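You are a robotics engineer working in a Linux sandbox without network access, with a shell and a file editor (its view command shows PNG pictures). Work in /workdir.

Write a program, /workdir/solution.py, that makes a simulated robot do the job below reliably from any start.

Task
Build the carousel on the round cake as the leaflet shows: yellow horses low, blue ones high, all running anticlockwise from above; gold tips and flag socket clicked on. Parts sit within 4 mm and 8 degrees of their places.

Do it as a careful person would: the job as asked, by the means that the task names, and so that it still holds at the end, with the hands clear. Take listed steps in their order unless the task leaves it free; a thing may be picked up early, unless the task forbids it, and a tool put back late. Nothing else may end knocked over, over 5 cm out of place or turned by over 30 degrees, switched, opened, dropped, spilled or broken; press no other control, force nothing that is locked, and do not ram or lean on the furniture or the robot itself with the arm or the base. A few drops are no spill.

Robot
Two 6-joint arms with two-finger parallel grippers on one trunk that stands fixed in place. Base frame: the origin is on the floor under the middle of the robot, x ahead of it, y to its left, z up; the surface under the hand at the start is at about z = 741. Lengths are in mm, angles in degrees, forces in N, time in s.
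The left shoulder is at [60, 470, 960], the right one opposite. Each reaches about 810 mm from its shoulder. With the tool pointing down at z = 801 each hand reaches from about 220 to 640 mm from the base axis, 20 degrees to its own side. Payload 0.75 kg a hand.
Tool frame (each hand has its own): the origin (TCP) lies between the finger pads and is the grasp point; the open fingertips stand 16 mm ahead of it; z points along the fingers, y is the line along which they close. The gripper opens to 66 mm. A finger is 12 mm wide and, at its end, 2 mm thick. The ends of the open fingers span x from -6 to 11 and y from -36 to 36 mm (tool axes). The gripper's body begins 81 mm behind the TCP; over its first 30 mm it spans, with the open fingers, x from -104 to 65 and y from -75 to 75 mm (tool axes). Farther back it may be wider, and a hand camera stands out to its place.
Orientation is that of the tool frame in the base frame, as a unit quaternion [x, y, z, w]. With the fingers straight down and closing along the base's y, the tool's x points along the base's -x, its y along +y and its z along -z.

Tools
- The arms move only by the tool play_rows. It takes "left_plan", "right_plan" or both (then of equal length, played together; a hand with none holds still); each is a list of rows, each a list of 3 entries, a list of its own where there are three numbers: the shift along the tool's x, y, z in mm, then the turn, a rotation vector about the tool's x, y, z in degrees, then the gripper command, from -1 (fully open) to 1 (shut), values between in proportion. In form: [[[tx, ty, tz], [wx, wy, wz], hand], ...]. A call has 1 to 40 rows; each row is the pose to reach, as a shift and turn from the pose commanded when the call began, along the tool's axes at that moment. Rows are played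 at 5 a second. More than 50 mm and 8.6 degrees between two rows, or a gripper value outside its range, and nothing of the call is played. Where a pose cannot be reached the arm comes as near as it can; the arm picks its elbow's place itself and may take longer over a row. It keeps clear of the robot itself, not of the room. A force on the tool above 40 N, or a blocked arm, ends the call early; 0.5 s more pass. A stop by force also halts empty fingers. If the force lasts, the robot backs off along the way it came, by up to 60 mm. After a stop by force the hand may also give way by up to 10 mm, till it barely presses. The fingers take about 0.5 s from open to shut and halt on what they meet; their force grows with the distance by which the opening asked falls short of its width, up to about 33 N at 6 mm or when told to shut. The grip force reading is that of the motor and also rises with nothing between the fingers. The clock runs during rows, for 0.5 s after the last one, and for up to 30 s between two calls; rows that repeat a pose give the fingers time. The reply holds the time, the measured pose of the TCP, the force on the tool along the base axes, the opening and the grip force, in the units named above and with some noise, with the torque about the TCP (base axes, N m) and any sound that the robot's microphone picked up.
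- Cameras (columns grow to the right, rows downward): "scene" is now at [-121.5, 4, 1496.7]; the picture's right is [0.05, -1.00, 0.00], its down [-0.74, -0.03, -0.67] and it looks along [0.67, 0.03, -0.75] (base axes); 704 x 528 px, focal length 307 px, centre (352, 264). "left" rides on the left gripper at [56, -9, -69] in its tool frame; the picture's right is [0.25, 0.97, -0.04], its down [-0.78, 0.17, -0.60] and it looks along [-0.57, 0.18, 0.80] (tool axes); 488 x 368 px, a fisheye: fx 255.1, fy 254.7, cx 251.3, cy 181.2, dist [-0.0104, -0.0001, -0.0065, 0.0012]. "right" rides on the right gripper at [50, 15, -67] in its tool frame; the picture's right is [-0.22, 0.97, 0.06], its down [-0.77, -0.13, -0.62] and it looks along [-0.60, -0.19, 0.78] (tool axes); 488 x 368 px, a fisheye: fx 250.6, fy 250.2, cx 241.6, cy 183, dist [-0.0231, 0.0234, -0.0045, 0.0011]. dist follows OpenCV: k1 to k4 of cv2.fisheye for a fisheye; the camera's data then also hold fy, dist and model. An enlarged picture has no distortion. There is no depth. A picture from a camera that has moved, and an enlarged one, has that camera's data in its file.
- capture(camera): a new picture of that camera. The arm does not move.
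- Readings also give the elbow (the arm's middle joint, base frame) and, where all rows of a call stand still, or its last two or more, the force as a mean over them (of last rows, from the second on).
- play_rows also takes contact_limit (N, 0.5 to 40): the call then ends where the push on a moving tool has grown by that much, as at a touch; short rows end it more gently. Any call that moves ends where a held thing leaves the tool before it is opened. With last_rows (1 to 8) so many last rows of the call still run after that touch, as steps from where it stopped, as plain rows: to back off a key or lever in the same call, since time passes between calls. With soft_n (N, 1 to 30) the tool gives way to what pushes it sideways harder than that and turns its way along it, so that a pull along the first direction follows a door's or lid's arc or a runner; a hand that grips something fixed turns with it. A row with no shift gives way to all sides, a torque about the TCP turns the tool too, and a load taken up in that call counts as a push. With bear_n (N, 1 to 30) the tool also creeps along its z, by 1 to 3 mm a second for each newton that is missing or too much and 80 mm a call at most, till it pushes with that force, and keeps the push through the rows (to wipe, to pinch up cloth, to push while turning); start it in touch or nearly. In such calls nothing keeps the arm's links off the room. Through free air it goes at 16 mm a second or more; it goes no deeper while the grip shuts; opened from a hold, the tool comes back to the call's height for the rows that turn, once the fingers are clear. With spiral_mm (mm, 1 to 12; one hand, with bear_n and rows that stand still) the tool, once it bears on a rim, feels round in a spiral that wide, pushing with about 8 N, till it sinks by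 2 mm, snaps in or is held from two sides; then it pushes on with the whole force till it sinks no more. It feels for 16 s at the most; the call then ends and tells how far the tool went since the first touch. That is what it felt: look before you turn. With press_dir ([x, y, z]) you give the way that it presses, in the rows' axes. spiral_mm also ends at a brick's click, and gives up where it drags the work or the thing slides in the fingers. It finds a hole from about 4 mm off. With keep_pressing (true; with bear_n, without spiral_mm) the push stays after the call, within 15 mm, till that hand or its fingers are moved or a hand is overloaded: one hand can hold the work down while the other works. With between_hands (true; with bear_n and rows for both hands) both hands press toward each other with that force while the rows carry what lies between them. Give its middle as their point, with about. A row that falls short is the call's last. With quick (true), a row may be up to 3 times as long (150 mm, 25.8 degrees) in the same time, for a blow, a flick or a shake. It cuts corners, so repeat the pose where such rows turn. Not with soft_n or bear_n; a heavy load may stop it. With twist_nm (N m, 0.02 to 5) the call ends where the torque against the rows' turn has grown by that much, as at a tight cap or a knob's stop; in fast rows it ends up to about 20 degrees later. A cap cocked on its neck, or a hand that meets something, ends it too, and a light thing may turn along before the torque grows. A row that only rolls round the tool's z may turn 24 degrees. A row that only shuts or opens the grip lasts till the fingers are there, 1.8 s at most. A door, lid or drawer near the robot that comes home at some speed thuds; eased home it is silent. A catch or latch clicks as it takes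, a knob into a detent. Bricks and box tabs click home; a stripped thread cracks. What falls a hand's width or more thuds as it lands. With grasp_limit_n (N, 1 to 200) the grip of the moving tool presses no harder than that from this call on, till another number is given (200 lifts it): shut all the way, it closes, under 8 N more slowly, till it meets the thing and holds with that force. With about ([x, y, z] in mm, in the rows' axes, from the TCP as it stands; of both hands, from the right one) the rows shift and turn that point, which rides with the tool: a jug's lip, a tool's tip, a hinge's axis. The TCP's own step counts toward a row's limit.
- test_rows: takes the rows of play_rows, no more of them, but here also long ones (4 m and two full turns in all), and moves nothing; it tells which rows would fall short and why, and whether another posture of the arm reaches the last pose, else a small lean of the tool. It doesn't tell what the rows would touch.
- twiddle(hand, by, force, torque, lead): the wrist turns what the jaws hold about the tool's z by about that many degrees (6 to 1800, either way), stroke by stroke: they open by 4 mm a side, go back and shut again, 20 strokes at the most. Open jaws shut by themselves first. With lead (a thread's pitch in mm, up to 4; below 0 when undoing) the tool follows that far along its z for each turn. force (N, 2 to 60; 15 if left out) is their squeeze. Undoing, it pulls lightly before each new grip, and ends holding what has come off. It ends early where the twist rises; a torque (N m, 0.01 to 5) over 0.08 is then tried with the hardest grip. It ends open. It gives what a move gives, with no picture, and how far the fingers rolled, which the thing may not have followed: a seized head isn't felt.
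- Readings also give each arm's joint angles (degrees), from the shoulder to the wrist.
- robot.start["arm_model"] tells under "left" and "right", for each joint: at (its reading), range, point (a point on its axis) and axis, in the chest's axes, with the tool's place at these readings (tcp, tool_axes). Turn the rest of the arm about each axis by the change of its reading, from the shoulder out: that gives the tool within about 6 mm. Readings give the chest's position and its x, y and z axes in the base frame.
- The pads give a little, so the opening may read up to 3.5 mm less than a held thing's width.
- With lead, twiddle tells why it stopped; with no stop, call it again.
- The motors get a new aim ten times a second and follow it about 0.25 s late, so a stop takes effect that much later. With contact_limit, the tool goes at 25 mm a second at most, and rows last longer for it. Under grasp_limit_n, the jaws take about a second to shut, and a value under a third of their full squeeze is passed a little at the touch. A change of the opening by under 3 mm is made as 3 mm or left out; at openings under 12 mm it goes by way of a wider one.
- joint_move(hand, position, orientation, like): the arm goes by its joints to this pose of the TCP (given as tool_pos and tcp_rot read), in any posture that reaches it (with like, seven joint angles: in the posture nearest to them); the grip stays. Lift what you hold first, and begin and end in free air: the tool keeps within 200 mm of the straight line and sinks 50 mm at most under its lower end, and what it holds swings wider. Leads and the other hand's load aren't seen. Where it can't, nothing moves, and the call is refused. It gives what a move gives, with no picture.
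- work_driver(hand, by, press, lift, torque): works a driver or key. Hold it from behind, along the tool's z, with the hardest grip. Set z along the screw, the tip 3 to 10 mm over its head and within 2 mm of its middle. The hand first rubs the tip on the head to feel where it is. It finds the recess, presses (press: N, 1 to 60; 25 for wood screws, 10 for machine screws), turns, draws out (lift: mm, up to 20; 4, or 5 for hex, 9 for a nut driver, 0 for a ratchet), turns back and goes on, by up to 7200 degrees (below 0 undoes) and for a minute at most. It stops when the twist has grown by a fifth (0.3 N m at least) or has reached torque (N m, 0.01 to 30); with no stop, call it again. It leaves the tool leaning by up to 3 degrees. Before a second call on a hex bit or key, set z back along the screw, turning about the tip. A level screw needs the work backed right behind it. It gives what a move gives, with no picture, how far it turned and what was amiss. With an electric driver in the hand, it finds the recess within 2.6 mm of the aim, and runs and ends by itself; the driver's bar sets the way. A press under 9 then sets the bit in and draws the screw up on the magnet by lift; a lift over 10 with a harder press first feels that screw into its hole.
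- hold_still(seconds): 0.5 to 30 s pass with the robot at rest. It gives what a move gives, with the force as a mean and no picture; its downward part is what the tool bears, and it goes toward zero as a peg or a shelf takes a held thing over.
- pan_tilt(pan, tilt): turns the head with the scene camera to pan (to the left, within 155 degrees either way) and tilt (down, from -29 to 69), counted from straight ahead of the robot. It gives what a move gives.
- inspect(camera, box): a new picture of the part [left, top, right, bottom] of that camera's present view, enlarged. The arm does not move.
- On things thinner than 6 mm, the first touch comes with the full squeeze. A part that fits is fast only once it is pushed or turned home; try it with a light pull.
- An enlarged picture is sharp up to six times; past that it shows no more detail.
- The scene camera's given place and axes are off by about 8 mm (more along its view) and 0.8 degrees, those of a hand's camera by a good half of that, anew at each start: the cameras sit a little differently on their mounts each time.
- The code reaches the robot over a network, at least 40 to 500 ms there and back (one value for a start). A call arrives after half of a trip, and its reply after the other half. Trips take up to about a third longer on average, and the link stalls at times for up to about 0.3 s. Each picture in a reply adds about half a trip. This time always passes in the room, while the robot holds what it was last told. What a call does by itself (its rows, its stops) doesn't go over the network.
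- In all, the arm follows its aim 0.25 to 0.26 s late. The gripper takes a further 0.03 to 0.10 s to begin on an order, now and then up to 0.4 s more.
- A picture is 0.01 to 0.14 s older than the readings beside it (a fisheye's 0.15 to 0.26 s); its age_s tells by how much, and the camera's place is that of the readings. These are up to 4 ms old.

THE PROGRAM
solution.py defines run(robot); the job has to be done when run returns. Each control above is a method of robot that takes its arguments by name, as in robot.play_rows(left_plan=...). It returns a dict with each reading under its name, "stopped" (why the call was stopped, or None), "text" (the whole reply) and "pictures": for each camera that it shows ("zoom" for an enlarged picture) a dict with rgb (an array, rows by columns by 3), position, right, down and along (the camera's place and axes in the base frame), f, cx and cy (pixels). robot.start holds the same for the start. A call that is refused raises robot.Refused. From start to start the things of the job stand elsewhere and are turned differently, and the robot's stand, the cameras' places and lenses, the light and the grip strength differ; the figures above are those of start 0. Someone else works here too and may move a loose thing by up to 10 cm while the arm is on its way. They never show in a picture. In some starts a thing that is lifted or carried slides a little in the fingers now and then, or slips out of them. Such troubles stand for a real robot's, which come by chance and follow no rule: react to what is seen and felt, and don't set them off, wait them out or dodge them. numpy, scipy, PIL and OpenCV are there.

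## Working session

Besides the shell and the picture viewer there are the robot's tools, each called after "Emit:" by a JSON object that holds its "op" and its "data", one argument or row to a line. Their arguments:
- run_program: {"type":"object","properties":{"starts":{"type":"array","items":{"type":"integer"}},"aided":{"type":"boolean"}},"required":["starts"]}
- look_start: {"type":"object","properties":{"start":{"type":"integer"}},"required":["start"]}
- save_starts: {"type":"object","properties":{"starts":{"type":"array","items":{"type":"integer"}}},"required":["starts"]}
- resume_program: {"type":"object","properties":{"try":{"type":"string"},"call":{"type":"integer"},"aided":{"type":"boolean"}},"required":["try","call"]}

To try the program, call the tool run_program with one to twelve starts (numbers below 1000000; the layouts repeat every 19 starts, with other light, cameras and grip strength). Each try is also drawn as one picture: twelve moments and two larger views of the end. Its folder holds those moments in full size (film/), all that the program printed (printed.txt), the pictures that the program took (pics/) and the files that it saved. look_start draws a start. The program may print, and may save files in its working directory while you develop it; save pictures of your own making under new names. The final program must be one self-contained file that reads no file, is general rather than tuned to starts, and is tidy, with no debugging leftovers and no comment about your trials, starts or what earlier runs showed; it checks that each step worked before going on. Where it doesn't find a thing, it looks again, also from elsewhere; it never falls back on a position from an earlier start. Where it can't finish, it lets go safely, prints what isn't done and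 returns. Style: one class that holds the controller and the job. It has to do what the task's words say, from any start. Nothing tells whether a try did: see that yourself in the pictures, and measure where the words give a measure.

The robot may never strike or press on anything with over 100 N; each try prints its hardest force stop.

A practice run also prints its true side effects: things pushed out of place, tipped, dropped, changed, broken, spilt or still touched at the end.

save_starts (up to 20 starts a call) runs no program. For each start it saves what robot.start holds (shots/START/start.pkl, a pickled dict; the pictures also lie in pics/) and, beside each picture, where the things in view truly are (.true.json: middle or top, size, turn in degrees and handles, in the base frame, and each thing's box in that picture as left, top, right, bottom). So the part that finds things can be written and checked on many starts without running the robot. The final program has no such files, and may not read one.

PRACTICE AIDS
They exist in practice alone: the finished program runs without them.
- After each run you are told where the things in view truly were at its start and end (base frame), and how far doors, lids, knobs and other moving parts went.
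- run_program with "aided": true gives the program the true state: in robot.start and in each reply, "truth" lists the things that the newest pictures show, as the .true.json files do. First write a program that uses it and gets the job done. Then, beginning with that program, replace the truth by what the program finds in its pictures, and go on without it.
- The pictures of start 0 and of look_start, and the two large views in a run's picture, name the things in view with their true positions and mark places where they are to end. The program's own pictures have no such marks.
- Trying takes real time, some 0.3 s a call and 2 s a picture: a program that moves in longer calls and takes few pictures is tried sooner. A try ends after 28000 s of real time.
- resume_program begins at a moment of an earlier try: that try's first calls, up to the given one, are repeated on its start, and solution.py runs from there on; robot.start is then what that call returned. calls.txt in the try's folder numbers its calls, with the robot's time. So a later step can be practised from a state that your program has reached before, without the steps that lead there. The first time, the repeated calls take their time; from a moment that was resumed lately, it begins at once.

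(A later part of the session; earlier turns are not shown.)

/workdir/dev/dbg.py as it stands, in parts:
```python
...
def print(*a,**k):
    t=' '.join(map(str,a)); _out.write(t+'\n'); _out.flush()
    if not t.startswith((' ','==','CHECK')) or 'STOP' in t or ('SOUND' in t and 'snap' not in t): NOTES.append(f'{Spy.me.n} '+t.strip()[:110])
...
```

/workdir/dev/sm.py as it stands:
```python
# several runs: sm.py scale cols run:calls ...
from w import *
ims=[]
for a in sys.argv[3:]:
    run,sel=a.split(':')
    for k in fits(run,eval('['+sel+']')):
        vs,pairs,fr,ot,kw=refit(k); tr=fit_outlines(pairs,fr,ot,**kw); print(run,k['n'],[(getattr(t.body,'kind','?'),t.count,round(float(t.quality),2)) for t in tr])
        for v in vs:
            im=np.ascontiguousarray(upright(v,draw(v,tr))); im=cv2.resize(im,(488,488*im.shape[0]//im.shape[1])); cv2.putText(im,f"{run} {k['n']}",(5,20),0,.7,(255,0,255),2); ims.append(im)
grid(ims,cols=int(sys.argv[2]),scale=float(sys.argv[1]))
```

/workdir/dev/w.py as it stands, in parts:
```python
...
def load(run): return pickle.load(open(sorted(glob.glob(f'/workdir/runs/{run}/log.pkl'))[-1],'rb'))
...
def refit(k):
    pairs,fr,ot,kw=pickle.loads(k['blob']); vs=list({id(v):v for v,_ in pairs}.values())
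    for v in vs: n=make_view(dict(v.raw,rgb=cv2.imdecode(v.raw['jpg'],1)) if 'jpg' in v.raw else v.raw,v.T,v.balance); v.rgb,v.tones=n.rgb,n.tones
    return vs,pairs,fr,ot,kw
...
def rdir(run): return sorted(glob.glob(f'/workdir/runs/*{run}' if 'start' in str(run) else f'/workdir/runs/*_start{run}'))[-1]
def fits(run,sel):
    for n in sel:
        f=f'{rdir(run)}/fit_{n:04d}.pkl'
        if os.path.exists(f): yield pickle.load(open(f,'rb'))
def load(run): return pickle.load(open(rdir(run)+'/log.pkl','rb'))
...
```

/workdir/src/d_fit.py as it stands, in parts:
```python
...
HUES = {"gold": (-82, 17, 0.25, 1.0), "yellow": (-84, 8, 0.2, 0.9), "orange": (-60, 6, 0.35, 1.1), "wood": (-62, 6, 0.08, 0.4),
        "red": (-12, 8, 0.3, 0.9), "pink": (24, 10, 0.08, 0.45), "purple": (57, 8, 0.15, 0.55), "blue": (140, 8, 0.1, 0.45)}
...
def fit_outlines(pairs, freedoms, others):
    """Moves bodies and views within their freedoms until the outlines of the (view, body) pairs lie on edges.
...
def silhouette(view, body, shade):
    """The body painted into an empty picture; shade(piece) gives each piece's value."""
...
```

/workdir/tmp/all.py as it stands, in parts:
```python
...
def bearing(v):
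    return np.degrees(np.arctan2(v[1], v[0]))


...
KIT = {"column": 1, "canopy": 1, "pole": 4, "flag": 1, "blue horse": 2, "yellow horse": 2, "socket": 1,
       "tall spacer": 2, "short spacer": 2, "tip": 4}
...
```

Emit:
{"op": "run_program", "data": {
  "starts": [79,80,81,82,83,84,85,86,87,88,89,90],
  "aided": true
}}

```text
start 79: the program ran to its end; ended at 1995 s after 1004 calls; force stops 0; side effects: none; picture: runs/042_start79/film.png
truly, at the start (base frame, mm): round mint cake middle [437.0, 11.0, 784.0], turned -3.0 degrees; striped column middle [370.0, -214.0, 844.0], turned -46.0 degrees; carousel pole middle [672.0, 326.0, 824.0], turned -115.0 degrees; short spacer middle [587.0, 299.0, 776.0], turned 50.0 degrees; sugar horse middle [462.0, 373.0, 793.0], turned -103.0 degrees; carousel pole middle [645.0, 268.0, 824.0], turned -116.0 degrees; tall spacer middle [619.0, 350.0, 786.0], turned 10.0 degrees; sugar horse middle [519.0, 385.0, 793.0], turned -147.0 degrees; carousel pole middle [618.0, 219.0, 824.0], turned -147.0 degrees; short spacer middle [530.0, 265.0, 776.0], turned -104.0 degrees; sugar horse middle [473.0, 276.0, 793.0], turned -146.0 degrees; carousel pole middle [590.0, 166.0, 824.0], turned -115.0 degrees; tall spacer middle [521.0, 178.0, 786.0], turned 6.0 degrees; sugar horse middle [411.0, 258.0, 793.0], turned -43.0 degrees; carousel canopy middle [469.0, -315.0, 791.0], turned 147.0 degrees; sugar flag middle [345.0, -386.0, 777.0], turned -83.0 degrees
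truly, at the end (base frame, mm): round mint cake middle [437.0, 11.0, 784.0], turned -3.0 degrees; striped column middle [437.0, 11.0, 878.0], turned 55.0 degrees; carousel pole middle [388.0, -32.0, 858.0], turned -122.0 degrees; short spacer middle [486.0, 54.0, 825.0], turned -10.0 degrees; sugar horse middle [487.0, 54.0, 856.0], turned 130.0 degrees; carousel pole middle [486.0, 53.0, 858.0], turned -149.0 degrees; tall spacer middle [481.0, -38.0, 835.0], turned -81.0 degrees; sugar horse middle [393.0, 60.0, 876.0], turned -139.0 degrees; carousel pole middle [480.0, -38.0, 858.0], turned 164.0 degrees; short spacer middle [388.0, -32.0, 825.0], turned -24.0 degrees; sugar horse middle [388.0, -32.0, 856.0], turned -49.0 degrees; carousel pole middle [394.0, 60.0, 858.0], turned -60.0 degrees; tall spacer middle [393.0, 60.0, 835.0], turned -19.0 degrees; sugar horse middle [481.0, -38.0, 876.0], turned 38.0 degrees; carousel canopy middle [438.0, 12.0, 936.0], turned -95.0 degrees; sugar flag middle [438.0, 15.0, 1004.0], turned 87.0 degrees
2 notes

start 80: the program ran to its end; ended at 2004 s after 1068 calls; force stops 0; side effects: none; picture: runs/042_start80/film.png
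truly, at the start (base frame, mm): round mint cake middle [481.0, -22.0, 784.0], turned -104.0 degrees; striped column middle [355.0, -247.0, 841.0], turned 95.0 degrees; carousel pole middle [643.0, 318.0, 822.0], turned -108.0 degrees; short spacer middle [563.0, 277.0, 777.0], turned -20.0 degrees; sugar horse middle [501.0, 356.0, 793.0], turned -61.0 degrees; carousel pole middle [618.0, 267.0, 822.0], turned -115.0 degrees; tall spacer middle [554.0, 357.0, 787.0], turned 31.0 degrees; sugar horse middle [432.0, 372.0, 793.0], turned 166.0 degrees; carousel pole middle [594.0, 216.0, 822.0], turned -115.0 degrees; short spacer middle [527.0, 264.0, 777.0], turned -177.0 degrees; sugar horse middle [389.0, 283.0, 793.0], turned -167.0 degrees; carousel pole middle [570.0, 165.0, 822.0], turned -114.0 degrees; tall spacer middle [504.0, 209.0, 787.0], turned 19.0 degrees; sugar horse middle [461.0, 243.0, 793.0], turned -179.0 degrees; carousel canopy middle [444.0, -346.0, 791.0], turned 79.0 degrees; sugar flag middle [324.0, -407.0, 778.0], turned -101.0 degrees
truly, at the end (base frame, mm): round mint cake middle [481.0, -22.0, 784.0], turned -104.0 degrees; striped column middle [481.0, -22.0, 873.0], turned 58.0 degrees; carousel pole middle [532.0, 10.0, 855.0], turned 178.0 degrees; short spacer middle [533.0, 9.0, 823.0], turned -15.0 degrees; sugar horse middle [428.0, -54.0, 852.0], turned -61.0 degrees; carousel pole middle [513.0, -75.0, 855.0], turned -69.0 degrees; tall spacer middle [513.0, -75.0, 833.0], turned -44.0 degrees; sugar horse middle [513.0, -75.0, 871.0], turned 32.0 degrees; carousel pole middle [428.0, -54.0, 855.0], turned -95.0 degrees; short spacer middle [429.0, -54.0, 823.0], turned -136.0 degrees; sugar horse middle [533.0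, 9.0, 852.0], turned 123.0 degrees; carousel pole middle [448.0, 31.0, 855.0], turned 178.0 degrees; tall spacer middle [448.0, 30.0, 833.0], turned 40.0 degrees; sugar horse middle [448.0, 30.0, 871.0], turned -147.0 degrees; carousel canopy middle [481.0, -22.0, 928.0], turned 77.0 degrees; sugar flag middle [482.0, -19.0, 992.0], turned 76.0 degrees
2 notes

start 81: the program ran to its end; ended at 1084 s after 580 calls; force stops 0; side effects: horse is still touched; picture: runs/042_start81/film.png
truly, at the start (base frame, mm): round mint cake middle [467.0, 72.0, 782.0], turned 118.0 degrees; striped column middle [505.0, -203.0, 840.0], turned 46.0 degrees; carousel pole middle [630.0, 463.0, 821.0], turned -97.0 degrees; short spacer middle [544.0, 412.0, 775.0], turned -175.0 degrees; sugar horse middle [419.0, 410.0, 790.0], turned 167.0 degrees; carousel pole middle [636.0, 405.0, 821.0], turned -86.0 degrees; tall spacer middle [575.0, 448.0, 784.0], turned 11.0 degrees; sugar horse middle [500.0, 398.0, 790.0], turned 99.0 degrees; carousel pole middle [640.0, 347.0, 821.0], turned -86.0 degrees; short spacer middle [568.0, 360.0, 775.0], turned 101.0 degrees; sugar horse middle [506.0, 292.0, 790.0], turned -9.0 degrees; carousel pole middle [645.0, 289.0, 821.0], turned -86.0 degrees; tall spacer middle [573.0, 272.0, 784.0], turned 101.0 degrees; sugar horse middle [408.0, 320.0, 790.0], turned -93.0 degrees; carousel canopy middle [612.0, -290.0, 789.0], turned 63.0 degrees; sugar flag middle [472.0, -369.0, 775.0], turned -96.0 degrees
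truly, at the end (base frame, mm): round mint cake middle [467.0, 72.0, 782.0], turned 118.0 degrees; striped column middle [467.0, 72.0, 873.0], turned 21.0 degrees; carousel pole middle [527.0, 54.0, 854.0], turned -138.0 degrees; short spacer middle [406.0, 90.0, 822.0], turned -80.0 degrees; sugar horse middle [406.0, 88.0, 957.0], turned -106.0 degrees; carousel pole middle [406.0, 90.0, 854.0], turned 143.0 degrees; tall spacer middle [448.0, 12.0, 832.0], turned 74.0 degrees; sugar horse middle [500.0, 398.0, 790.0], turned 99.0 degrees; carousel pole middle [447.0, 12.0, 854.0], turned -120.0 degrees; short spacer middle [527.0, 53.0, 822.0], turned 96.0 degrees; sugar horse middle [527.0, 53.0, 852.0], turned 73.0 degrees; carousel pole middle [485.0, 133.0, 854.0], turned -27.0 degrees; tall spacer middle [485.0, 133.0, 832.0], turned 102.0 degrees; sugar horse middle [408.0, 320.0, 790.0], turned -93.0 degrees; carousel canopy middle [612.0, -290.0, 789.0], turned 63.0 degrees; sugar flag middle [472.0, -369.0, 775.0], turned -96.0 degrees
2 notes

start 82: the program ran to its end; ended at 2132 s after 1205 calls; force stops 0; side effects: none; picture: runs/042_start82/film.png
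truly, at the start (base frame, mm): round mint cake middle [506.0, -32.0, 772.0], turned -109.0 degrees; striped column middle [460.0, -233.0, 831.0], turned 167.0 degrees; carousel pole middle [608.0, 423.0, 812.0], turned -85.0 degrees; short spacer middle [399.0, -224.0, 764.0], turned 27.0 degrees; sugar horse middle [456.0, 281.0, 780.0], turned 37.0 degrees; carousel pole middle [613.0, 363.0, 812.0], turned -108.0 degrees; tall spacer middle [537.0, 431.0, 774.0], turned -175.0 degrees; sugar horse middle [370.0, 381.0, 780.0], turned -110.0 degrees; carousel pole middle [618.0, 305.0, 812.0], turned -85.0 degrees; short spacer middle [430.0, -402.0, 764.0], turned -85.0 degrees; sugar horse middle [379.0, 277.0, 780.0], turned -76.0 degrees; carousel pole middle [624.0, 246.0, 812.0], turned -106.0 degrees; tall spacer middle [538.0, 249.0, 774.0], turned -39.0 degrees; sugar horse middle [452.0, 398.0, 780.0], turned 166.0 degrees; carousel canopy middle [566.0, -323.0, 779.0], turned 39.0 degrees; sugar flag middle [472.0, -403.0, 765.0], turned -86.0 degrees
truly, at the end (base frame, mm): round mint cake middle [506.0, -32.0, 772.0], turned -109.0 degrees; striped column middle [506.0, -32.0, 864.0], turned -142.0 degrees; carousel pole middle [534.0, -90.0, 845.0], turned -100.0 degrees; short spacer middle [563.0, -3.0, 813.0], turned -48.0 degrees; sugar horse middle [449.0, -60.0, 842.0], turned -67.0 degrees; carousel pole middle [564.0, -3.0, 845.0], turned 173.0 degrees; tall spacer middle [477.0, 26.0, 822.0], turned 69.0 degrees; sugar horse middle [534.0, -89.0, 862.0], turned 29.0 degrees; carousel pole middle [477.0, 26.0, 845.0], turned -97.0 degrees; short spacer middle [449.0, -60.0, 813.0], turned -160.0 degrees; sugar horse middle [564.0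, -3.0, 842.0], turned 117.0 degrees; carousel pole middle [448.0, -60.0, 845.0], turned -143.0 degrees; tall spacer middle [535.0, -89.0, 822.0], turned 50.0 degrees; sugar horse middle [477.0, 25.0, 862.0], turned -155.0 degrees; carousel canopy middle [507.0, -32.0, 922.0], turned 71.0 degrees; sugar flag middle [508.0, -29.0, 988.0], turned 73.0 degrees
14 notes

start 83: the program ran to its end; ended at 2261 s after 1019 calls; force stops 0; side effects: none; picture: runs/042_start83/film.png
truly, at the start (base frame, mm): round mint cake middle [454.0, 42.0, 770.0], turned -171.0 degrees; striped column middle [425.0, -234.0, 828.0], turned -93.0 degrees; carousel pole middle [503.0, 447.0, 809.0], turned -95.0 degrees; short spacer middle [440.0, 388.0, 763.0], turned 151.0 degrees; sugar horse middle [303.0, 434.0, 779.0], turned -43.0 degrees; carousel pole middle [497.0, 390.0, 809.0], turned -95.0 degrees; tall spacer middle [422.0, 427.0, 773.0], turned 57.0 degrees; sugar horse middle [363.0, 422.0, 779.0], turned -94.0 degrees; carousel pole middle [492.0, 332.0, 809.0], turned -95.0 degrees; short spacer middle [416.0, 359.0, 763.0], turned 7.0 degrees; sugar horse middle [329.0, 326.0, 779.0], turned 111.0 degrees; carousel pole middle [486.0, 275.0, 809.0], turned -95.0 degrees; tall spacer middle [386.0, 282.0, 773.0], turned -177.0 degrees; sugar horse middle [278.0, 299.0, 779.0], turned -14.0 degrees; carousel canopy middle [549.0, -311.0, 777.0], turned -148.0 degrees; sugar flag middle [419.0, -401.0, 764.0], turned -92.0 degrees
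truly, at the end (base frame, mm): round mint cake middle [454.0, 42.0, 770.0], turned -171.0 degrees; striped column middle [454.0, 42.0, 861.0], turned 13.0 degrees; carousel pole middle [403.0, 79.0, 842.0], turned -160.0 degrees; short spacer middle [505.0, 6.0, 810.0], turned -14.0 degrees; sugar horse middle [505.0, 6.0, 839.0], turned 56.0 degrees; carousel pole middle [505.0, 5.0, 842.0], turned 154.0 degrees; tall spacer middle [418.0, -10.0, 820.0], turned 128.0 degrees; sugar horse middle [418.0, -10.0, 859.0], turned -38.0 degrees; carousel pole middle [490.0, 92.0, 842.0], turned -91.0 degrees; short spacer middle [404.0, 79.0, 810.0], turned 13.0 degrees; sugar horse middle [404.0, 79.0, 839.0], turned -125.0 degrees; carousel pole middle [418.0, -10.0, 842.0], turned -160.0 degrees; tall spacer middle [491.0, 92.0, 820.0], turned -126.0 degrees; sugar horse middle [491.0, 92.0, 859.0], turned 144.0 degrees; carousel canopy middle [453.0, 42.0, 917.0], turned -172.0 degrees; sugar flag middle [458.0, 42.0, 982.0], turned 9.0 degrees
3 notes

start 84: the program ran to its end; ended at 922 s after 562 calls; force stops 0; side effects: none; picture: runs/042_start84/film.png
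truly, at the start (base frame, mm): round mint cake middle [510.0, -9.0, 769.0], turned 178.0 degrees; striped column middle [361.0, -254.0, 825.0], turned 87.0 degrees; carousel pole middle [671.0, 396.0, 807.0], turned -99.0 degrees; short spacer middle [569.0, 346.0, 762.0], turned 170.0 degrees; sugar horse middle [466.0, 395.0, 777.0], turned -94.0 degrees; carousel pole middle [663.0, 337.0, 807.0], turned -72.0 degrees; tall spacer middle [580.0, 402.0, 771.0], turned 155.0 degrees; sugar horse middle [509.0, 391.0, 777.0], turned 79.0 degrees; carousel pole middle [654.0, 282.0, 807.0], turned -65.0 degrees; short spacer middle [594.0, 288.0, 762.0], turned -141.0 degrees; sugar horse middle [491.0, 269.0, 777.0], turned 119.0 degrees; carousel pole middle [639.0, 228.0, 807.0], turned -90.0 degrees; tall spacer middle [566.0, 263.0, 771.0], turned -178.0 degrees; sugar horse middle [437.0, 288.0, 777.0], turned -84.0 degrees; carousel canopy middle [471.0, -336.0, 776.0], turned -79.0 degrees; sugar flag middle [345.0, -417.0, 762.0], turned -83.0 degrees
truly, at the end (base frame, mm): round mint cake middle [510.0, -9.0, 769.0], turned 178.0 degrees; striped column middle [510.0, -9.0, 857.0], turned 166.0 degrees; carousel pole middle [470.0, 36.0, 839.0], turned -151.0 degrees; short spacer middle [499.0, 284.0, 762.0], turned 125.0 degrees; sugar horse middle [466.0, 395.0, 777.0], turned -94.0 degrees; carousel pole middle [552.0, -54.0, 839.0], turned -144.0 degrees; tall spacer middle [553.0, -54.0, 817.0], turned 140.0 degrees; sugar horse middle [509.0, 391.0, 777.0], turned 79.0 degrees; carousel pole middle [465.0, -50.0, 839.0], turned -144.0 degrees; short spacer middle [594.0, 288.0, 762.0], turned -141.0 degrees; sugar horse middle [491.0,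 269.0, 777.0], turned 119.0 degrees; carousel pole middle [555.0, 32.0, 839.0], turned -159.0 degrees; tall spacer middle [566.0, 263.0, 771.0], turned -178.0 degrees; sugar horse middle [437.0, 288.0, 777.0], turned -84.0 degrees; carousel canopy middle [471.0, -336.0, 776.0], turned -79.0 degrees; sugar flag middle [345.0, -417.0, 762.0], turned -83.0 degrees
33 notes

start 85: the program ran to its end; ended at 1663 s after 972 calls; force stops 0; side effects: none; picture: runs/042_start85/film.png
truly, at the start (base frame, mm): round mint cake middle [445.0, 80.0, 770.0], turned -53.0 degrees; striped column middle [428.0, -178.0, 830.0], turned -79.0 degrees; carousel pole middle [433.0, 489.0, 810.0], turned -82.0 degrees; short spacer middle [383.0, 422.0, 763.0], turned 17.0 degrees; sugar horse middle [384.0, 279.0, 779.0], turned 71.0 degrees; carousel pole middle [461.0, 439.0, 811.0], turned -61.0 degrees; tall spacer middle [360.0, 451.0, 773.0], turned -5.0 degrees; sugar horse middle [299.0, 396.0, 779.0], turned 54.0 degrees; carousel pole middle [490.0, 387.0, 811.0], turned -61.0 degrees; short spacer middle [404.0, 340.0, 763.0], turned 103.0 degrees; sugar horse middle [311.0, 256.0, 779.0], turned 67.0 degrees; carousel pole middle [518.0, 333.0, 810.0], turned -80.0 degrees; tall spacer middle [459.0, 289.0, 773.0], turned -160.0 degrees; sugar horse middle [238.0, 344.0, 779.0], turned -67.0 degrees; carousel canopy middle [548.0, -257.0, 778.0], turned 170.0 degrees; sugar flag middle [457.0, -348.0, 764.0], turned -80.0 degrees
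truly, at the end (base frame, mm): round mint cake middle [445.0, 80.0, 770.0], turned -53.0 degrees; striped column middle [445.0, 81.0, 863.0], turned -16.0 degrees; carousel pole middle [436.0, 16.0, 844.0], turned -30.0 degrees; short spacer middle [509.0, 71.0, 812.0], turned 139.0 degrees; sugar horse middle [381.0, 88.0, 841.0], turned -97.0 degrees; carousel pole middle [509.0, 72.0, 844.0], turned 161.0 degrees; tall spacer middle [454.0, 143.0, 821.0], turned -157.0 degrees; sugar horse middle [436.0, 16.0, 861.0], turned -9.0 degrees; carousel pole middle [454.0, 143.0, 844.0], turned 162.0 degrees; short spacer middle [382.0, 88.0, 812.0], turned -126.0 degrees; sugar horse middle [509.0, 71.0, 841.0], turned 82.0 degrees; carousel pole middle [382.0, 88.0, 844.0], turned 140.0 degrees; tall spacer middle [436.0, 16.0, 821.0], turned -70.0 degrees; sugar horse middle [454.0, 143.0, 861.0], turned 174.0 degrees; carousel canopy middle [445.0, 80.0, 921.0], turned -142.0 degrees; sugar flag middle [442.0, 79.0, 988.0], turned -143.0 degrees
2 notes

start 86: the program ran to its end; ended at 1743 s after 1030 calls; force stops 0; side effects: none; picture: runs/042_start86/film.png
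truly, at the start (base frame, mm): round mint cake middle [502.0, 51.0, 788.0], turned -4.0 degrees; striped column middle [449.0, -168.0, 847.0], turned 164.0 degrees; carousel pole middle [579.0, 501.0, 827.0], turned -61.0 degrees; short spacer middle [481.0, 435.0, 780.0], turned 53.0 degrees; sugar horse middle [357.0, 473.0, 796.0], turned -3.0 degrees; carousel pole middle [579.0, 443.0, 827.0], turned -105.0 degrees; tall spacer middle [514.0, 472.0, 790.0], turned 127.0 degrees; sugar horse middle [409.0, 459.0, 796.0], turned -90.0 degrees; carousel pole middle [577.0, 383.0, 827.0], turned -89.0 degrees; short spacer middle [513.0, 379.0, 780.0], turned -36.0 degrees; sugar horse middle [371.0, 357.0, 796.0], turned -127.0 degrees; carousel pole middle [576.0, 325.0, 827.0], turned -93.0 degrees; tall spacer middle [487.0, 349.0, 790.0], turned 136.0 degrees; sugar horse middle [426.0, 376.0, 796.0], turned 66.0 degrees; carousel canopy middle [571.0, -232.0, 795.0], turned 16.0 degrees; sugar flag middle [451.0, -338.0, 781.0], turned -89.0 degrees
truly, at the end (base frame, mm): round mint cake middle [502.0, 51.0, 788.0], turned -4.0 degrees; striped column middle [502.0, 51.0, 880.0], turned 122.0 degrees; short spacer middle [550.0, 92.0, 828.0], turned 113.0 degrees; sugar horse middle [550.0, 92.0, 858.0], turned 131.0 degrees; carousel pole middle [549.0, 92.0, 861.0], turned 143.0 degrees; sugar horse middle [460.0, 99.0, 878.0], turned -139.0 degrees; carousel pole middle [544.0, 3.0, 861.0], turned -83.0 degrees; short spacer middle [454.0, 8.0, 828.0], turned 158.0 degrees; sugar horse middle [455.0, 9.0, 858.0], turned -48.0 degrees; carousel pole middle [455.0, 8.0, 861.0], turned -60.0 degrees; tall spacer middle [460.0, 99.0, 838.0], turned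 17.0 degrees; sugar horse middle [544.0, 3.0, 878.0], turned 42.0 degrees; carousel canopy middle [502.0, 51.0, 937.0], turned 86.0 degrees; sugar flag middle [502.0, 47.0, 1003.0], turned -93.0 degrees; pole tip middle [548.0, 91.0, 934.0], turned 119.0 degrees; pole tip middle [460.0, 98.0, 934.0], turned 81.0 degrees
2 notes

start 87: the program ran to its end; ended at 677 s after 369 calls; force stops 0; side effects: none; picture: runs/042_start87/film.png
truly, at the start (base frame, mm): round mint cake middle [428.0, -76.0, 783.0], turned -12.0 degrees; striped column middle [337.0, -275.0, 840.0], turned 91.0 degrees; carousel pole middle [545.0, 342.0, 822.0], turned -89.0 degrees; short spacer middle [271.0, -299.0, 776.0], turned 101.0 degrees; sugar horse middle [387.0, 329.0, 792.0], turned -82.0 degrees; carousel pole middle [547.0, 281.0, 822.0], turned -89.0 degrees; tall spacer middle [472.0, 322.0, 786.0], turned 54.0 degrees; sugar horse middle [315.0, 187.0, 792.0], turned -102.0 degrees; carousel pole middle [548.0, 224.0, 822.0], turned -89.0 degrees; short spacer middle [451.0, 271.0, 776.0], turned -65.0 degrees; sugar horse middle [345.0, 314.0, 792.0], turned -68.0 degrees; carousel pole middle [543.0, 172.0, 822.0], turned -98.0 degrees; tall spacer middle [481.0, 155.0, 786.0], turned -155.0 degrees; sugar horse middle [397.0, 220.0, 792.0], turned -166.0 degrees; carousel canopy middle [453.0, -341.0, 790.0], turned -1.0 degrees; sugar flag middle [358.0, -438.0, 777.0], turned -82.0 degrees
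truly, at the end (base frame, mm): round mint cake middle [428.0, -76.0, 783.0], turned -12.0 degrees; striped column middle [428.0, -76.0, 872.0], turned 136.0 degrees; carousel pole middle [461.0, -128.0, 854.0], turned -91.0 degrees; short spacer middle [271.0, -299.0, 776.0], turned 101.0 degrees; sugar horse middle [387.0, 329.0, 792.0], turned -82.0 degrees; carousel pole middle [481.0, -43.0, 854.0], turned -87.0 degrees; tall spacer middle [472.0, 322.0, 786.0], turned 54.0 degrees; sugar horse middle [315.0, 187.0, 792.0], turned -102.0 degrees; carousel pole middle [606.0, 222.0, 764.0], turned -91.0 degrees; short spacer middle [451.0, 271.0, 776.0], turned -65.0 degrees; sugar horse middle [345.0, 314.0, 792.0], turned -68.0 degrees; carousel pole middle [377.0, -108.0, 854.0], turned -93.0 degrees; tall spacer middle [481.0, 155.0, 786.0], turned -155.0 degrees; sugar horse middle [397.0, 220.0, 792.0], turned -166.0 degrees; carousel canopy middle [453.0, -341.0, 790.0], turned -1.0 degrees; sugar flag middle [358.0, -438.0, 777.0], turned -82.0 degrees
16 notes

start 88: the program ran to its end; ended at 1817 s after 1056 calls; force stops 0; side effects: none; picture: runs/042_start88/film.png
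truly, at the start (base frame, mm): round mint cake middle [427.0, 48.0, 774.0], turned 159.0 degrees; striped column middle [448.0, -208.0, 833.0], turned 169.0 degrees; carousel pole middle [515.0, 481.0, 814.0], turned -83.0 degrees; short spacer middle [467.0, 414.0, 766.0], turned -162.0 degrees; sugar horse middle [393.0, 304.0, 782.0], turned 177.0 degrees; carousel pole middle [521.0, 420.0, 814.0], turned -104.0 degrees; tall spacer middle [443.0, 456.0, 776.0], turned 17.0 degrees; sugar horse middle [313.0, 293.0, 782.0], turned -20.0 degrees; carousel pole middle [529.0, 363.0, 814.0], turned -83.0 degrees; short spacer middle [450.0, 329.0, 766.0], turned 28.0 degrees; sugar horse middle [369.0, 411.0, 782.0], turned -50.0 degrees; carousel pole middle [537.0, 304.0, 814.0], turned -83.0 degrees; tall spacer middle [460.0, 275.0, 776.0], turned 1.0 degrees; sugar horse middle [312.0, 415.0, 782.0], turned 98.0 degrees; carousel canopy middle [563.0, -273.0, 781.0], turned 124.0 degrees; sugar flag middle [436.0, -380.0, 767.0], turned -81.0 degrees
truly, at the end (base frame, mm): round mint cake middle [427.0, 48.0, 774.0], turned 159.0 degrees; striped column middle [427.0, 48.0, 867.0], turned -78.0 degrees; short spacer middle [368.0, 21.0, 815.0], turned -28.0 degrees; sugar horse middle [368.0, 22.0, 845.0], turned -66.0 degrees; tall spacer middle [401.0, 107.0, 825.0], turned 170.0 degrees; sugar horse middle [453.0, -12.0, 865.0], turned 23.0 degrees; carousel pole middle [453.0, -11.0, 847.0], turned -116.0 degrees; short spacer middle [486.0, 74.0, 815.0], turned 29.0 degrees; sugar horse middle [487.0, 73.0, 845.0], turned 113.0 degrees; carousel pole middle [368.0, 22.0, 847.0], turned -32.0 degrees; tall spacer middle [453.0, -12.0, 825.0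], turned 105.0 degrees; sugar horse middle [401.0, 106.0, 865.0], turned -158.0 degrees; carousel canopy middle [427.0, 48.0, 925.0], turned 69.0 degrees; sugar flag middle [429.0, 51.0, 991.0], turned 70.0 degrees; pole tip middle [401.0, 106.0, 921.0], turned 0.0 degrees; pole tip middle [453.0, -11.0, 921.0], turned 59.0 degrees
3 notes

start 89: the program ran to its end; ended at 2301 s after 1195 calls; force stops 0; side effects: none; picture: runs/042_start89/film.png
truly, at the start (base frame, mm): round mint cake middle [443.0, -8.0, 776.0], turned -65.0 degrees; striped column middle [429.0, -189.0, 836.0], turned -40.0 degrees; carousel pole middle [576.0, 396.0, 817.0], turned -82.0 degrees; short spacer middle [466.0, 345.0, 769.0], turned -172.0 degrees; sugar horse middle [349.0, 430.0, 785.0], turned -40.0 degrees; carousel pole middle [553.0, 340.0, 817.0], turned -151.0 degrees; tall spacer middle [509.0, 406.0, 779.0], turned -48.0 degrees; sugar horse middle [300.0, 315.0, 785.0], turned 116.0 degrees; carousel pole middle [539.0, 278.0, 817.0], turned -107.0 degrees; short spacer middle [477.0, 311.0, 769.0], turned -141.0 degrees; sugar horse middle [442.0, 393.0, 785.0], turned -142.0 degrees; carousel pole middle [518.0, 224.0, 817.0], turned -74.0 degrees; tall spacer middle [430.0, 230.0, 779.0], turned 62.0 degrees; sugar horse middle [383.0, 307.0, 785.0], turned -179.0 degrees; carousel canopy middle [521.0, -288.0, 784.0], turned -59.0 degrees; sugar flag middle [409.0, -360.0, 770.0], turned -79.0 degrees
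truly, at the end (base frame, mm): round mint cake middle [443.0, -8.0, 776.0], turned -65.0 degrees; striped column middle [443.0, -8.0, 870.0], turned -53.0 degrees; carousel pole middle [381.0, 15.0, 851.0], turned -124.0 degrees; short spacer middle [341.0, 102.0, 743.0], turned -153.0 degrees; sugar horse middle [349.0, 430.0, 785.0], turned -40.0 degrees; carousel pole middle [466.0, 54.0, 851.0], turned 81.0 degrees; tall spacer middle [421.0, -69.0, 828.0], turned 7.0 degrees; sugar horse middle [300.0, 315.0, 785.0], turned 116.0 degrees; carousel pole middle [503.0, -31.0, 851.0], turned -98.0 degrees; short spacer middle [503.0, -31.0, 818.0], turned 8.0 degrees; sugar horse middle [442.0, 393.0, 785.0], turned -142.0 degrees; carousel pole middle [421.0, -68.0, 851.0], turned -139.0 degrees; tall spacer middle [465.0, 54.0, 828.0], turned -48.0 degrees; sugar horse middle [383.0, 307.0, 785.0], turned -179.0 degrees; carousel canopy middle [521.0, -288.0, 784.0], turned -59.0 degrees; sugar flag middle [409.0, -360.0, 770.0], turned -79.0 degrees
59 notes

start 90: the program ran to its end; ended at 2068 s after 1090 calls; force stops 0; side effects: none; picture: runs/042_start90/film.png
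truly, at the start (base frame, mm): round mint cake middle [450.0, 7.0, 776.0], turned 168.0 degrees; striped column middle [435.0, -228.0, 833.0], turned 63.0 degrees; carousel pole middle [504.0, 442.0, 815.0], turned -82.0 degrees; short spacer middle [370.0, -328.0, 769.0], turned 5.0 degrees; sugar horse middle [315.0, 328.0, 784.0], turned 102.0 degrees; carousel pole middle [533.0, 393.0, 815.0], turned -60.0 degrees; tall spacer middle [417.0, 404.0, 778.0], turned 164.0 degrees; sugar horse middle [389.0, 208.0, 784.0], turned 93.0 degrees; carousel pole middle [560.0, 343.0, 815.0], turned -55.0 degrees; short spacer middle [335.0, -370.0, 769.0], turned 177.0 degrees; sugar horse middle [394.0, 344.0, 784.0], turned -41.0 degrees; carousel pole middle [589.0, 294.0, 815.0], turned -82.0 degrees; tall spacer middle [527.0, 242.0, 778.0], turned -31.0 degrees; sugar horse middle [472.0, 239.0, 784.0], turned -128.0 degrees; carousel canopy middle [530.0, -324.0, 783.0], turned 102.0 degrees; sugar flag middle [411.0, -392.0, 770.0], turned -102.0 degrees
truly, at the end (base frame, mm): round mint cake middle [450.0, 7.0, 776.0], turned 168.0 degrees; striped column middle [450.0, 7.0, 866.0], turned 165.0 degrees; carousel pole middle [397.0, -29.0, 847.0], turned -92.0 degrees; short spacer middle [398.0, -29.0, 816.0], turned -71.0 degrees; sugar horse middle [502.0, 40.0, 845.0], turned 120.0 degrees; carousel pole middle [416.0, 57.0, 847.0], turned -90.0 degrees; tall spacer middle [416.0, 58.0, 825.0], turned 148.0 degrees; sugar horse middle [483.0, -46.0, 864.0], turned 34.0 degrees; carousel pole middle [483.0, -46.0, 847.0], turned -138.0 degrees; short spacer middle [501.0, 40.0, 816.0], turned -19.0 degrees; sugar horse middle [398.0, -29.0, 845.0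], turned -55.0 degrees; carousel pole middle [501.0, 40.0, 847.0], turned -179.0 degrees; tall spacer middle [483.0, -46.0, 825.0], turned -105.0 degrees; sugar horse middle [416.0, 58.0, 864.0], turned -149.0 degrees; carousel canopy middle [450.0, 6.0, 922.0], turned 79.0 degrees; sugar flag middle [450.0, 3.0, 986.0], turned -101.0 degrees
5 notes
```

```bash
cd /workdir/runs; for s in 81 84 87 89 82 83 88 90; do echo "--- $s"; cut -c1-120 042_start$s/notes.txt | uniq -f1 | head -42; done; tail -22 042_start81/debug.txt | cut -c1-170
```

```text
--- 81
569 yellow horse: the yellow horse has slid in the fingers
580 TypeError: can't multiply sequence by non-int of type 'numpy.bool'
--- 84
410 lose short spacer [572. 352. 756.] look_at_part
410 short spacer: the short spacer is not where it was seen
428 spot short spacer [522. 312. 764.] up 0.0 like 0.40 q 1.00 merit 0.90
428 search short spacer missing 0 cpu 3.8
431 lose short spacer [598. 295. 756.] look_at_part
431 spot short spacer [594. 296. 756.] up 1.0 like 0.46 q 0.67 merit 0.85
431 short spacer: the short spacer is not where it was seen
439 lose short spacer [598. 295. 756.] look_at_part
439 spot short spacer [590. 308. 764.] up 0.0 like 0.52 q 0.56 merit 0.80
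439 short spacer: the short spacer is not where it was seen
444 lose short spacer [590. 308. 764.] survey
457 search short spacer missing 1 cpu 3.9
460 lose short spacer [510. 306. 764.] look_at_part
460 spot short spacer [520. 306. 756.] up 1.0 like 0.79 q 1.00 merit 1.34
460 short spacer: the short spacer is not where it was seen
478 search short spacer missing 1 cpu 3.7
487 lose short spacer [520. 310. 756.] grip
487 short spacer: the fingers did not close on the short spacer
509 BOARDS 509 [(array([552., 334.]), np.float64(1.0)), (array([ 413., -336.]), np.float64(0.99))]
514 spot short spacer [511. 295. 756.] up 1.0 like 0.49 q 0.95 merit 1.01
516 search short spacer missing 1 cpu 7.3
526 lose short spacer [513. 299. 756.] grip
526 short spacer: the fingers did not close on the short spacer
548 BOARDS 548 [(array([552., 334.]), np.float64(1.0)), (array([ 413., -336.]), np.float64(0.99))]
553 spot short spacer [492. 295. 764.] up 0.0 like 0.59 q 0.81 merit 0.99
553 spot short spacer [500. 305. 764.] up 0.0 like 0.59 q 0.79 merit 0.98
555 search short spacer missing 0 cpu 6.9
555 short spacer: no hand can bring the short spacer to its place
561 Giving up: the short spacer could not be fitted.
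561 Not done: a short spacer is not fitted; a short spacer is not fitted; a tall spacer is not fitted; a yellow ho
562 DONE 6 884.5
--- 87
179 pole: the pole has slid in the fingers
201 lose pole [556. 229. 751.] survey
214 spot pole [524. 228. 774.] up 0.0 like 0.45 q 0.70 merit 0.81
214 search pole missing 0 cpu 2.4
344 pole: no hand can bring the pole to its place
368 Giving up: the pole could not be fitted.
368 Not done: a pole is not fitted; a tall spacer is not fitted; a short spacer is not fitted; a short spacer is n
369 DONE 4 616.9
--- 89
350 lose short spacer [340. 101. 739.] look_at_part
350 short spacer: the short spacer is not where it was seen
368 spot short spacer [ 249. -103.  748.] up 0.0 like 0.53 q 0.78 merit 0.92
368 search short spacer missing 0 cpu 2.4
372 lose short spacer [248. -90. 748.] look_at_part
372 short spacer: the short spacer is not where it was seen
390 spot short spacer [ 249. -103.  748.] up 0.0 like 0.54 q 0.77 merit 0.80
390 search short spacer missing 0 cpu 3.0
393 lose short spacer [248. -90. 748.] look_at_part
393 short spacer: the short spacer is not where it was seen
411 search short spacer missing 1 cpu 2.9
447 search short spacer missing 1 cpu 3.0
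596 BOARDS 596 [(array([436., 338.]), np.float64(0.99)), (array([ 470., -280.]), np.float64(0.85))]
646 spot short spacer [ 249. -103.  748.] up 0.0 like 0.54 q 0.76 merit 0.68
646 search short spacer missing 0 cpu 11.3
650 lose short spacer [248. -90. 748.] look_at_part
650 short spacer: the short spacer is not where it was seen
668 spot short spacer [226. 217. 748.] up 0.0 like 0.44 q 0.67 merit 0.77
668 search short spacer missing 0 cpu 3.6
672 lose short spacer [226. 230. 748.] look_at_part
672 short spacer: the short spacer is not where it was seen
694 BOARDS 694 [(array([436., 338.]), np.float64(0.99)), (array([ 470., -280.]), np.float64(0.84))]
746 spot short spacer [226. 217. 748.] up 0.0 like 0.42 q 0.71 merit 0.65
746 search short spacer missing 0 cpu 11.4
750 lose short spacer [226. 230. 748.] look_at_part
750 short spacer: the short spacer is not where it was seen
772 BOARDS 772 [(array([436., 338.]), np.float64(0.99)), (array([ 470., -280.]), np.float64(0.84))]
823 spot short spacer [248. -90. 748.] up 0.0 like 0.54 q 0.77 merit 0.56
823 search short spacer missing 0 cpu 10.3
827 lose short spacer [248. -90. 748.] look_at_part
827 short spacer: the short spacer is not where it was seen
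848 BOARDS 848 [(array([436., 338.]), np.float64(0.99)), (array([ 470., -280.]), np.float64(0.84))]
881 spot short spacer [ 274. -519.  748.] up 0.0 like 0.48 q 0.61 merit 0.78
883 search short spacer missing 0 cpu 9.4
887 lose short spacer [ 275. -532.  748.] look_at_part
887 short spacer: the short spacer is not where it was seen
908 BOARDS 908 [(array([436., 338.]), np.float64(0.99)), (array([ 470., -280.]), np.float64(0.84))]
959 spot short spacer [248. -90. 748.] up 0.0 like 0.55 q 0.77 merit 0.45
959 search short spacer missing 0 cpu 11.1
963 lose short spacer [248. -90. 748.] look_at_part
963 short spacer: the short spacer is not where it was seen
984 BOARDS 984 [(array([436., 338.]), np.float64(0.99)), (array([ 470., -280.]), np.float64(0.84))]
--- 82
787 STOP 787 stopped in row 6 (right hand): the held thing left the tool; the commanded pose is now the measured o
787 lose canopy [ 570. -329.  792.] play
788 canopy: the canopy slipped out of the fingers
793 spot canopy [ 571. -330.  757.] up 1.0 like 0.65 q 1.00 merit 1.20
870 canopy: the right arm found no free way
907 corrected canopy
918 lose tip [ 429. -353.  757.] look_at_part
918 spot tip [ 437. -426.  765.] up 0.0 like 0.80 q 1.00 merit 1.27
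918 tip: the tip is not where it was seen
1014 lose tip [ 437. -428.  765.] look_at_part
1014 spot tip [ 435. -422.  757.] up 1.0 like 0.70 q 0.86 merit 1.18
1014 tip: the tip is not where it was seen
1204 The carousel is built.
1205 DONE 20 2131.4
--- 83
348 SOUND 348 heard: thud
1018 The carousel is built.
1019 DONE 20 2259.9
--- 88
815 tip: the right arm found no free way
1055 The carousel is built.
1056 DONE 20 1816.8
--- 90
833 lose tip [ 364. -204.  763.] look_at_part
833 spot tip [ 404. -236.  763.] up 1.0 like 0.78 q 1.00 merit 1.33
833 tip: the tip is not where it was seen
1089 The carousel is built.
1090 DONE 20 2066.7
    ~~~~~~~~~~~~^^^^^^
  File "solution.py", line 1985, in advance
    self.fit(seat, reach)
    ~~~~~~~~^^^^^^^^^^^^^
  File "solution.py", line 1859, in fit
    self.insert(seat, reach, end)
    ~~~~~~~~~~~^^^^^^^^^^^^^^^^^^
  File "solution.py", line 1835, in insert
    self.engage(seat, reach)
    ~~~~~~~~~~~^^^^^^^^^^^^^
  File "solution.py", line 1774, in engage
    offset = self.look_at_joint(seat, reach) - aim
             ~~~~~~~~~~~~~~~~~~^^^^^^^^^^^^^
  File "solution.py", line 2151, in w
    t=time.process_time(); r=f(c,*a,**k); c._cpu=time.process_time()-t; g(c,r,*a,**k); return r
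                             ~^^^^^^^^^^
  File "solution.py", line 1739, in look_at_joint
    eyes = [arm, self.other(arm)] + [None] * (reach.blind or seat.kind in ("column", "pole", "canopy"))
                                    ~~~~~~~^~~~~~~~~~~~~~~~~~~~~~~~~~~~~~~~~~~~~~~~~~~~~~~~~~~~~~~~~~~~
TypeError: can't multiply sequence by non-int of type 'numpy.bool'

TypeError: can't multiply sequence by non-int of type 'numpy.bool'
```

```bash
cd /workdir; grep -n "\] \* [(a-z]" src/*.py | grep -v "self.scale\|norm(\|np\.\(cross\|r_\)" | cut -c1-200; grep -n "\[[a-z_]* *[<>!=]=\? \|\[is_\|\[arm is" src/*.py | cut -c1-170; cd dev; python sm.py 0.7 4 042_start84:409,430,438,459,481,485 042_start89:349,346,345,344
```

```text
src/a_geom.py:156:    bent = q + flaws[:6] + flaws[6:12] * np.radians(q - [0, 0, 90, 0, 70, 0]) + flaws[12] * sag(hand, q)
src/d_fit.py:53:        points = piece.points[loop[side]] * (1 - t[:, None]) + piece.points[np.roll(loop, -1)[side]] * t[:, None]
src/d_fit.py:74:    lines = pixels[:, None] + np.arange(-reach - 10, reach + 11)[:, None] * normals[:, None]
src/d_fit.py:104:    pull = np.c_[trace.normals, -np.sum(trace.normals * X[:, :2], 1) / X[:, 2]] * view.f / X[:, 2:] @ view.T[:3, :3].T
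src/m_ctl.py:127:        pixels = [lens["cx"], lens["cy"]] + lens["f"] * unit(X[:, :2]) * (off_axis if arm else np.tan(off_axis))[:, None]
src/m_ctl.py:189:        self.balance[name] = self.balance[name] * np.exp([-0.26 - tones[0], 0, -0.02 - tones[1]])
src/n_travel.py:46:            direction = unit(UP + slant[0] * circle(-1, 0, q[0]) + slant[1] * circle(1, 0, q[0] + 90))
src/o_survey.py:166:                guesses += [tilted] * int(tilted.quality > max(part.quality + 0.12, 0.75))
src/o_survey.py:180:            places += [part] * (not coincides(part, *places))
src/p_plan.py:57:        ends = [part.T] + [part.T @ shift(z=self.height(part.kind)) @ turn("x", 180)] * either_way_up
src/p_plan.py:63:        poses = alike_poses(seat.kind, seat.T) + [seat.T @ turn("z", 180)] * (seat.kind == "flag")
src/q_work.py:129:        eyes = [arm, self.other(arm)] + [None] * (reach.blind or seat.kind in ("column", "pole", "canopy"))
src/q_work.py:265:            eyes = self.arms + [None] * (slack > 1)
src/q_work.py:354:                self.step(arm, shift(*1.8 * unit((seat.T - horse.T)[:2, 0] * fork.point[0])) @ arm.T, learn=False, stride=1)
src/m_ctl.py:124:        X, off_axis = X[off_axis < 1], off_axis[off_axis < 1]
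src/m_ctl.py:188:        tones = np.median(tones_of(rgb[brightest <= max(250, np.percentile(brightest, 10))]), 0)
src/n_travel.py:12:        return self.arms[arm is self.arms[0]]
src/o_survey.py:238:                self.parts += filter(None, [self.spot_in_hole(views[kind != "pole"], kind, mouth)])
src/q_work.py:137:            is_sure = seen[1] and seen.sum() > 1 or slack > 1 and seen[is_pole:].any()
042_start84 409 [('short spacer', 183, 0.05)]
042_start84 430 [('short spacer', 150, 0.02)]
042_start84 438 [('short spacer', 158, 0.05)]
042_start84 459 [('short spacer', 111, 0.07)]
042_start89 349 [('short spacer', 131, 0.45)]
042_start89 344 [('short spacer', 208, 0.59)]
```

View /workdir/tmp/a.png

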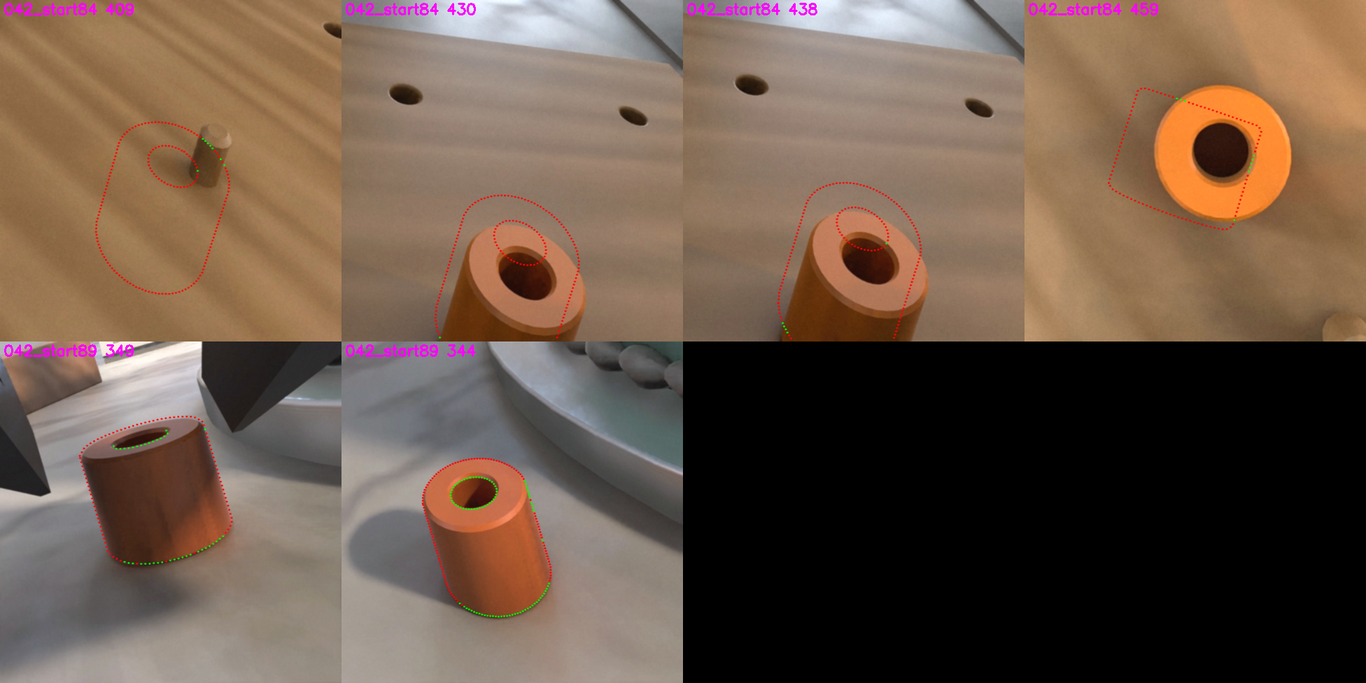

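```bash
cd /workdir/dev; cat > k27.py <<'E'
from w import *
import re
runs=[r.split('/')[-1] for r in sorted(glob.glob('/workdir/runs/03[35]*')+glob.glob('/workdir/runs/04*'))]
D=[]
for run in runs:
    ns=[int(m[1]) for l in open(rdir(run)+'/debug.txt') for m in [re.match(r'  p (\d+) ',l)] if m]
    seen={}
    for k in fits(run,ns):
        pairs=pickle.loads(k['blob'])[0]; kind=pairs[0][1].kind
        if seen.get(kind,0)>=4: continue
        seen[kind]=seen.get(kind,0)+1
        vs,pairs,fr,ot,kw=refit(k); t=fit_outlines(pairs,fr,ot)[0]; v=t.view
        col=next((p.colour for p in t.body.pieces if p.colour in HUES),None)
        if not col: continue
        m=cv2.erode(silhouette(v,t.body,lambda p:p.colour==col),np.ones((5,5)))>0
        ring=m&~(cv2.erode(np.uint8(m),np.ones((13,13)))>0)
        D.append((run,k['n'],kind,t.quality,v.tones[m][::20].copy(),v.tones[ring][::10].copy()))
pickle.dump(D,open('../tmp/hues.pkl','wb'))
E
time python k27.py; cat > k28.py <<'E'
from w import *
D=pickle.load(open('../tmp/hues.pkl','rb'))
for kind in KIT:
    d=[x for x in D if x[2]==kind and len(x[4])>5]
    if not d: continue
    h=np.array([np.median(bearing(x[4].T)) for x in d]); s=np.array([np.median(norm(x[4][:,:2],axis=1)) for x in d]); q=np.array([x[3] for x in d]); pc=[0,2,10,50,90,98,100]
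    print('%-13s'%kind,len(d),'hue',np.percentile(h,pc).round(),'sat',np.percentile(s,pc).round(1),'q',np.percentile(q,pc[:4]))
o={}
for x in D:
    if x[2]=='short spacer': o.setdefault(x[0],[]).append((np.median(bearing(x[4].T)),np.median(norm(x[4][:,:2],axis=1)),x[3]))
print(*['%s:%.0f/%.1f/%.2f'%(k.split('start')[1],*np.mean(v,0)[:2],np.min(v,0)[2]) for k,v in sorted(o.items(),key=lambda kv:np.mean(kv[1],0)[0])])
E
python k28.py
```

```text
canopy        111 hue [19. 19. 22. 28. 36. 39. 40.] sat [0.4 0.4 0.4 0.5 0.6 0.6 0.7] q [0.66 0.75 0.82 0.94]
pole          228 hue [-81. -80. -78. -73. -68. -65. -64.] sat [0.6 0.7 0.8 1.  1.4 1.8 1.9] q [0.89 0.93 0.99 1.  ]
flag          112 hue [-27. -24. -17.  -3.  10.  13.  17.] sat [0.4 0.6 0.8 1.  1.1 1.2 1.4] q [0.69 0.73 0.89 0.99]
blue horse    208 hue [135. 136. 138. 146. 151. 154. 156.] sat [0.4 0.4 0.5 0.6 0.6 0.7 0.7] q [0.76 0.81 0.86 0.92]
yellow horse  216 hue [-88. -88. -84. -80. -76. -72. -69.] sat [0.7 0.7 0.8 1.  1.2 1.3 1.8] q [0.8  0.84 0.87 0.92]
socket        108 hue [-82. -81. -79. -73. -68. -64. -63.] sat [0.8 0.9 1.  1.2 1.9 2.5 2.6] q [0.75 0.81 0.86 0.99]
tall spacer   224 hue [36. 39. 47. 57. 65. 67. 75.] sat [0.5 0.5 0.5 0.6 0.7 0.8 0.8] q [0.82 0.84 0.9  0.99]
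short spacer  220 hue [-69. -67. -65. -56. -46. -43. -36.] sat [0.6 0.7 0.8 1.  1.3 1.5 1.6] q [0.68 0.73 0.76 0.92]
tip           208 hue [-81. -79. -77. -73. -68. -63. -60.] sat [0.7 0.8 0.9 1.  1.2 1.3 1.6] q [0.72 0.83 0.88 0.94]
62:-68/1.5/0.80 62:-67/1.5/0.80 62:-67/1.5/0.80 78:-66/1.1/0.90 74:-66/1.0/0.89 102:-65/1.3/0.84 57:-64/1.4/0.77 43:-64/1.3/0.91 83:-63/1.0/0.80 69:-63/1.2/0.91 61:-62/1.3/0.76 84:-61/1.3/0.94 103:-61/1.1/0.74 85:-61/1.1/0.84 67:-60/1.0/0.80 58:-60/0.9/0.87 53:-58/0.9/0.73 105:-58/1.4/0.77 72:-58/1.1/0.79 76:-58/1.3/0.78 64:-58/1.2/0.76 59:-57/1.1/0.83 55:-57/0.9/0.79 68:-57/1.0/0.77 88:-57/1.1/0.85 59:-56/1.0/0.78 56:-56/1.1/0.78 66:-56/1.0/0.83 40:-56/1.1/0.86 75:-56/1.0/0.73 124:-56/1.0/0.76 79:-55/1.0/0.90 124:-55/1.0/0.87 65:-54/1.0/0.72 106:-54/1.2/0.73 60:-53/1.0/0.89 106:-53/1.1/0.73 82:-53/0.9/0.80 44:-53/0.8/0.79 81:-52/0.9/0.76 86:-51/1.0/0.86 38:-51/0.8/0.79 63:-50/0.8/0.77 70:-49/0.8/0.94 63:-49/0.8/0.77 90:-49/0.8/0.68 117:-47/0.8/0.75 73:-47/0.8/0.78 80:-46/1.0/0.73 71:-46/0.8/0.70 121:-46/0.7/0.77 104:-45/0.8/0.75 104:-45/0.8/0.73 54:-44/0.9/0.74 89:-44/0.8/0.75 77:-43/0.9/0.78
real	1m53.155s
user	1m49.178s
sys	0m3.013s
```

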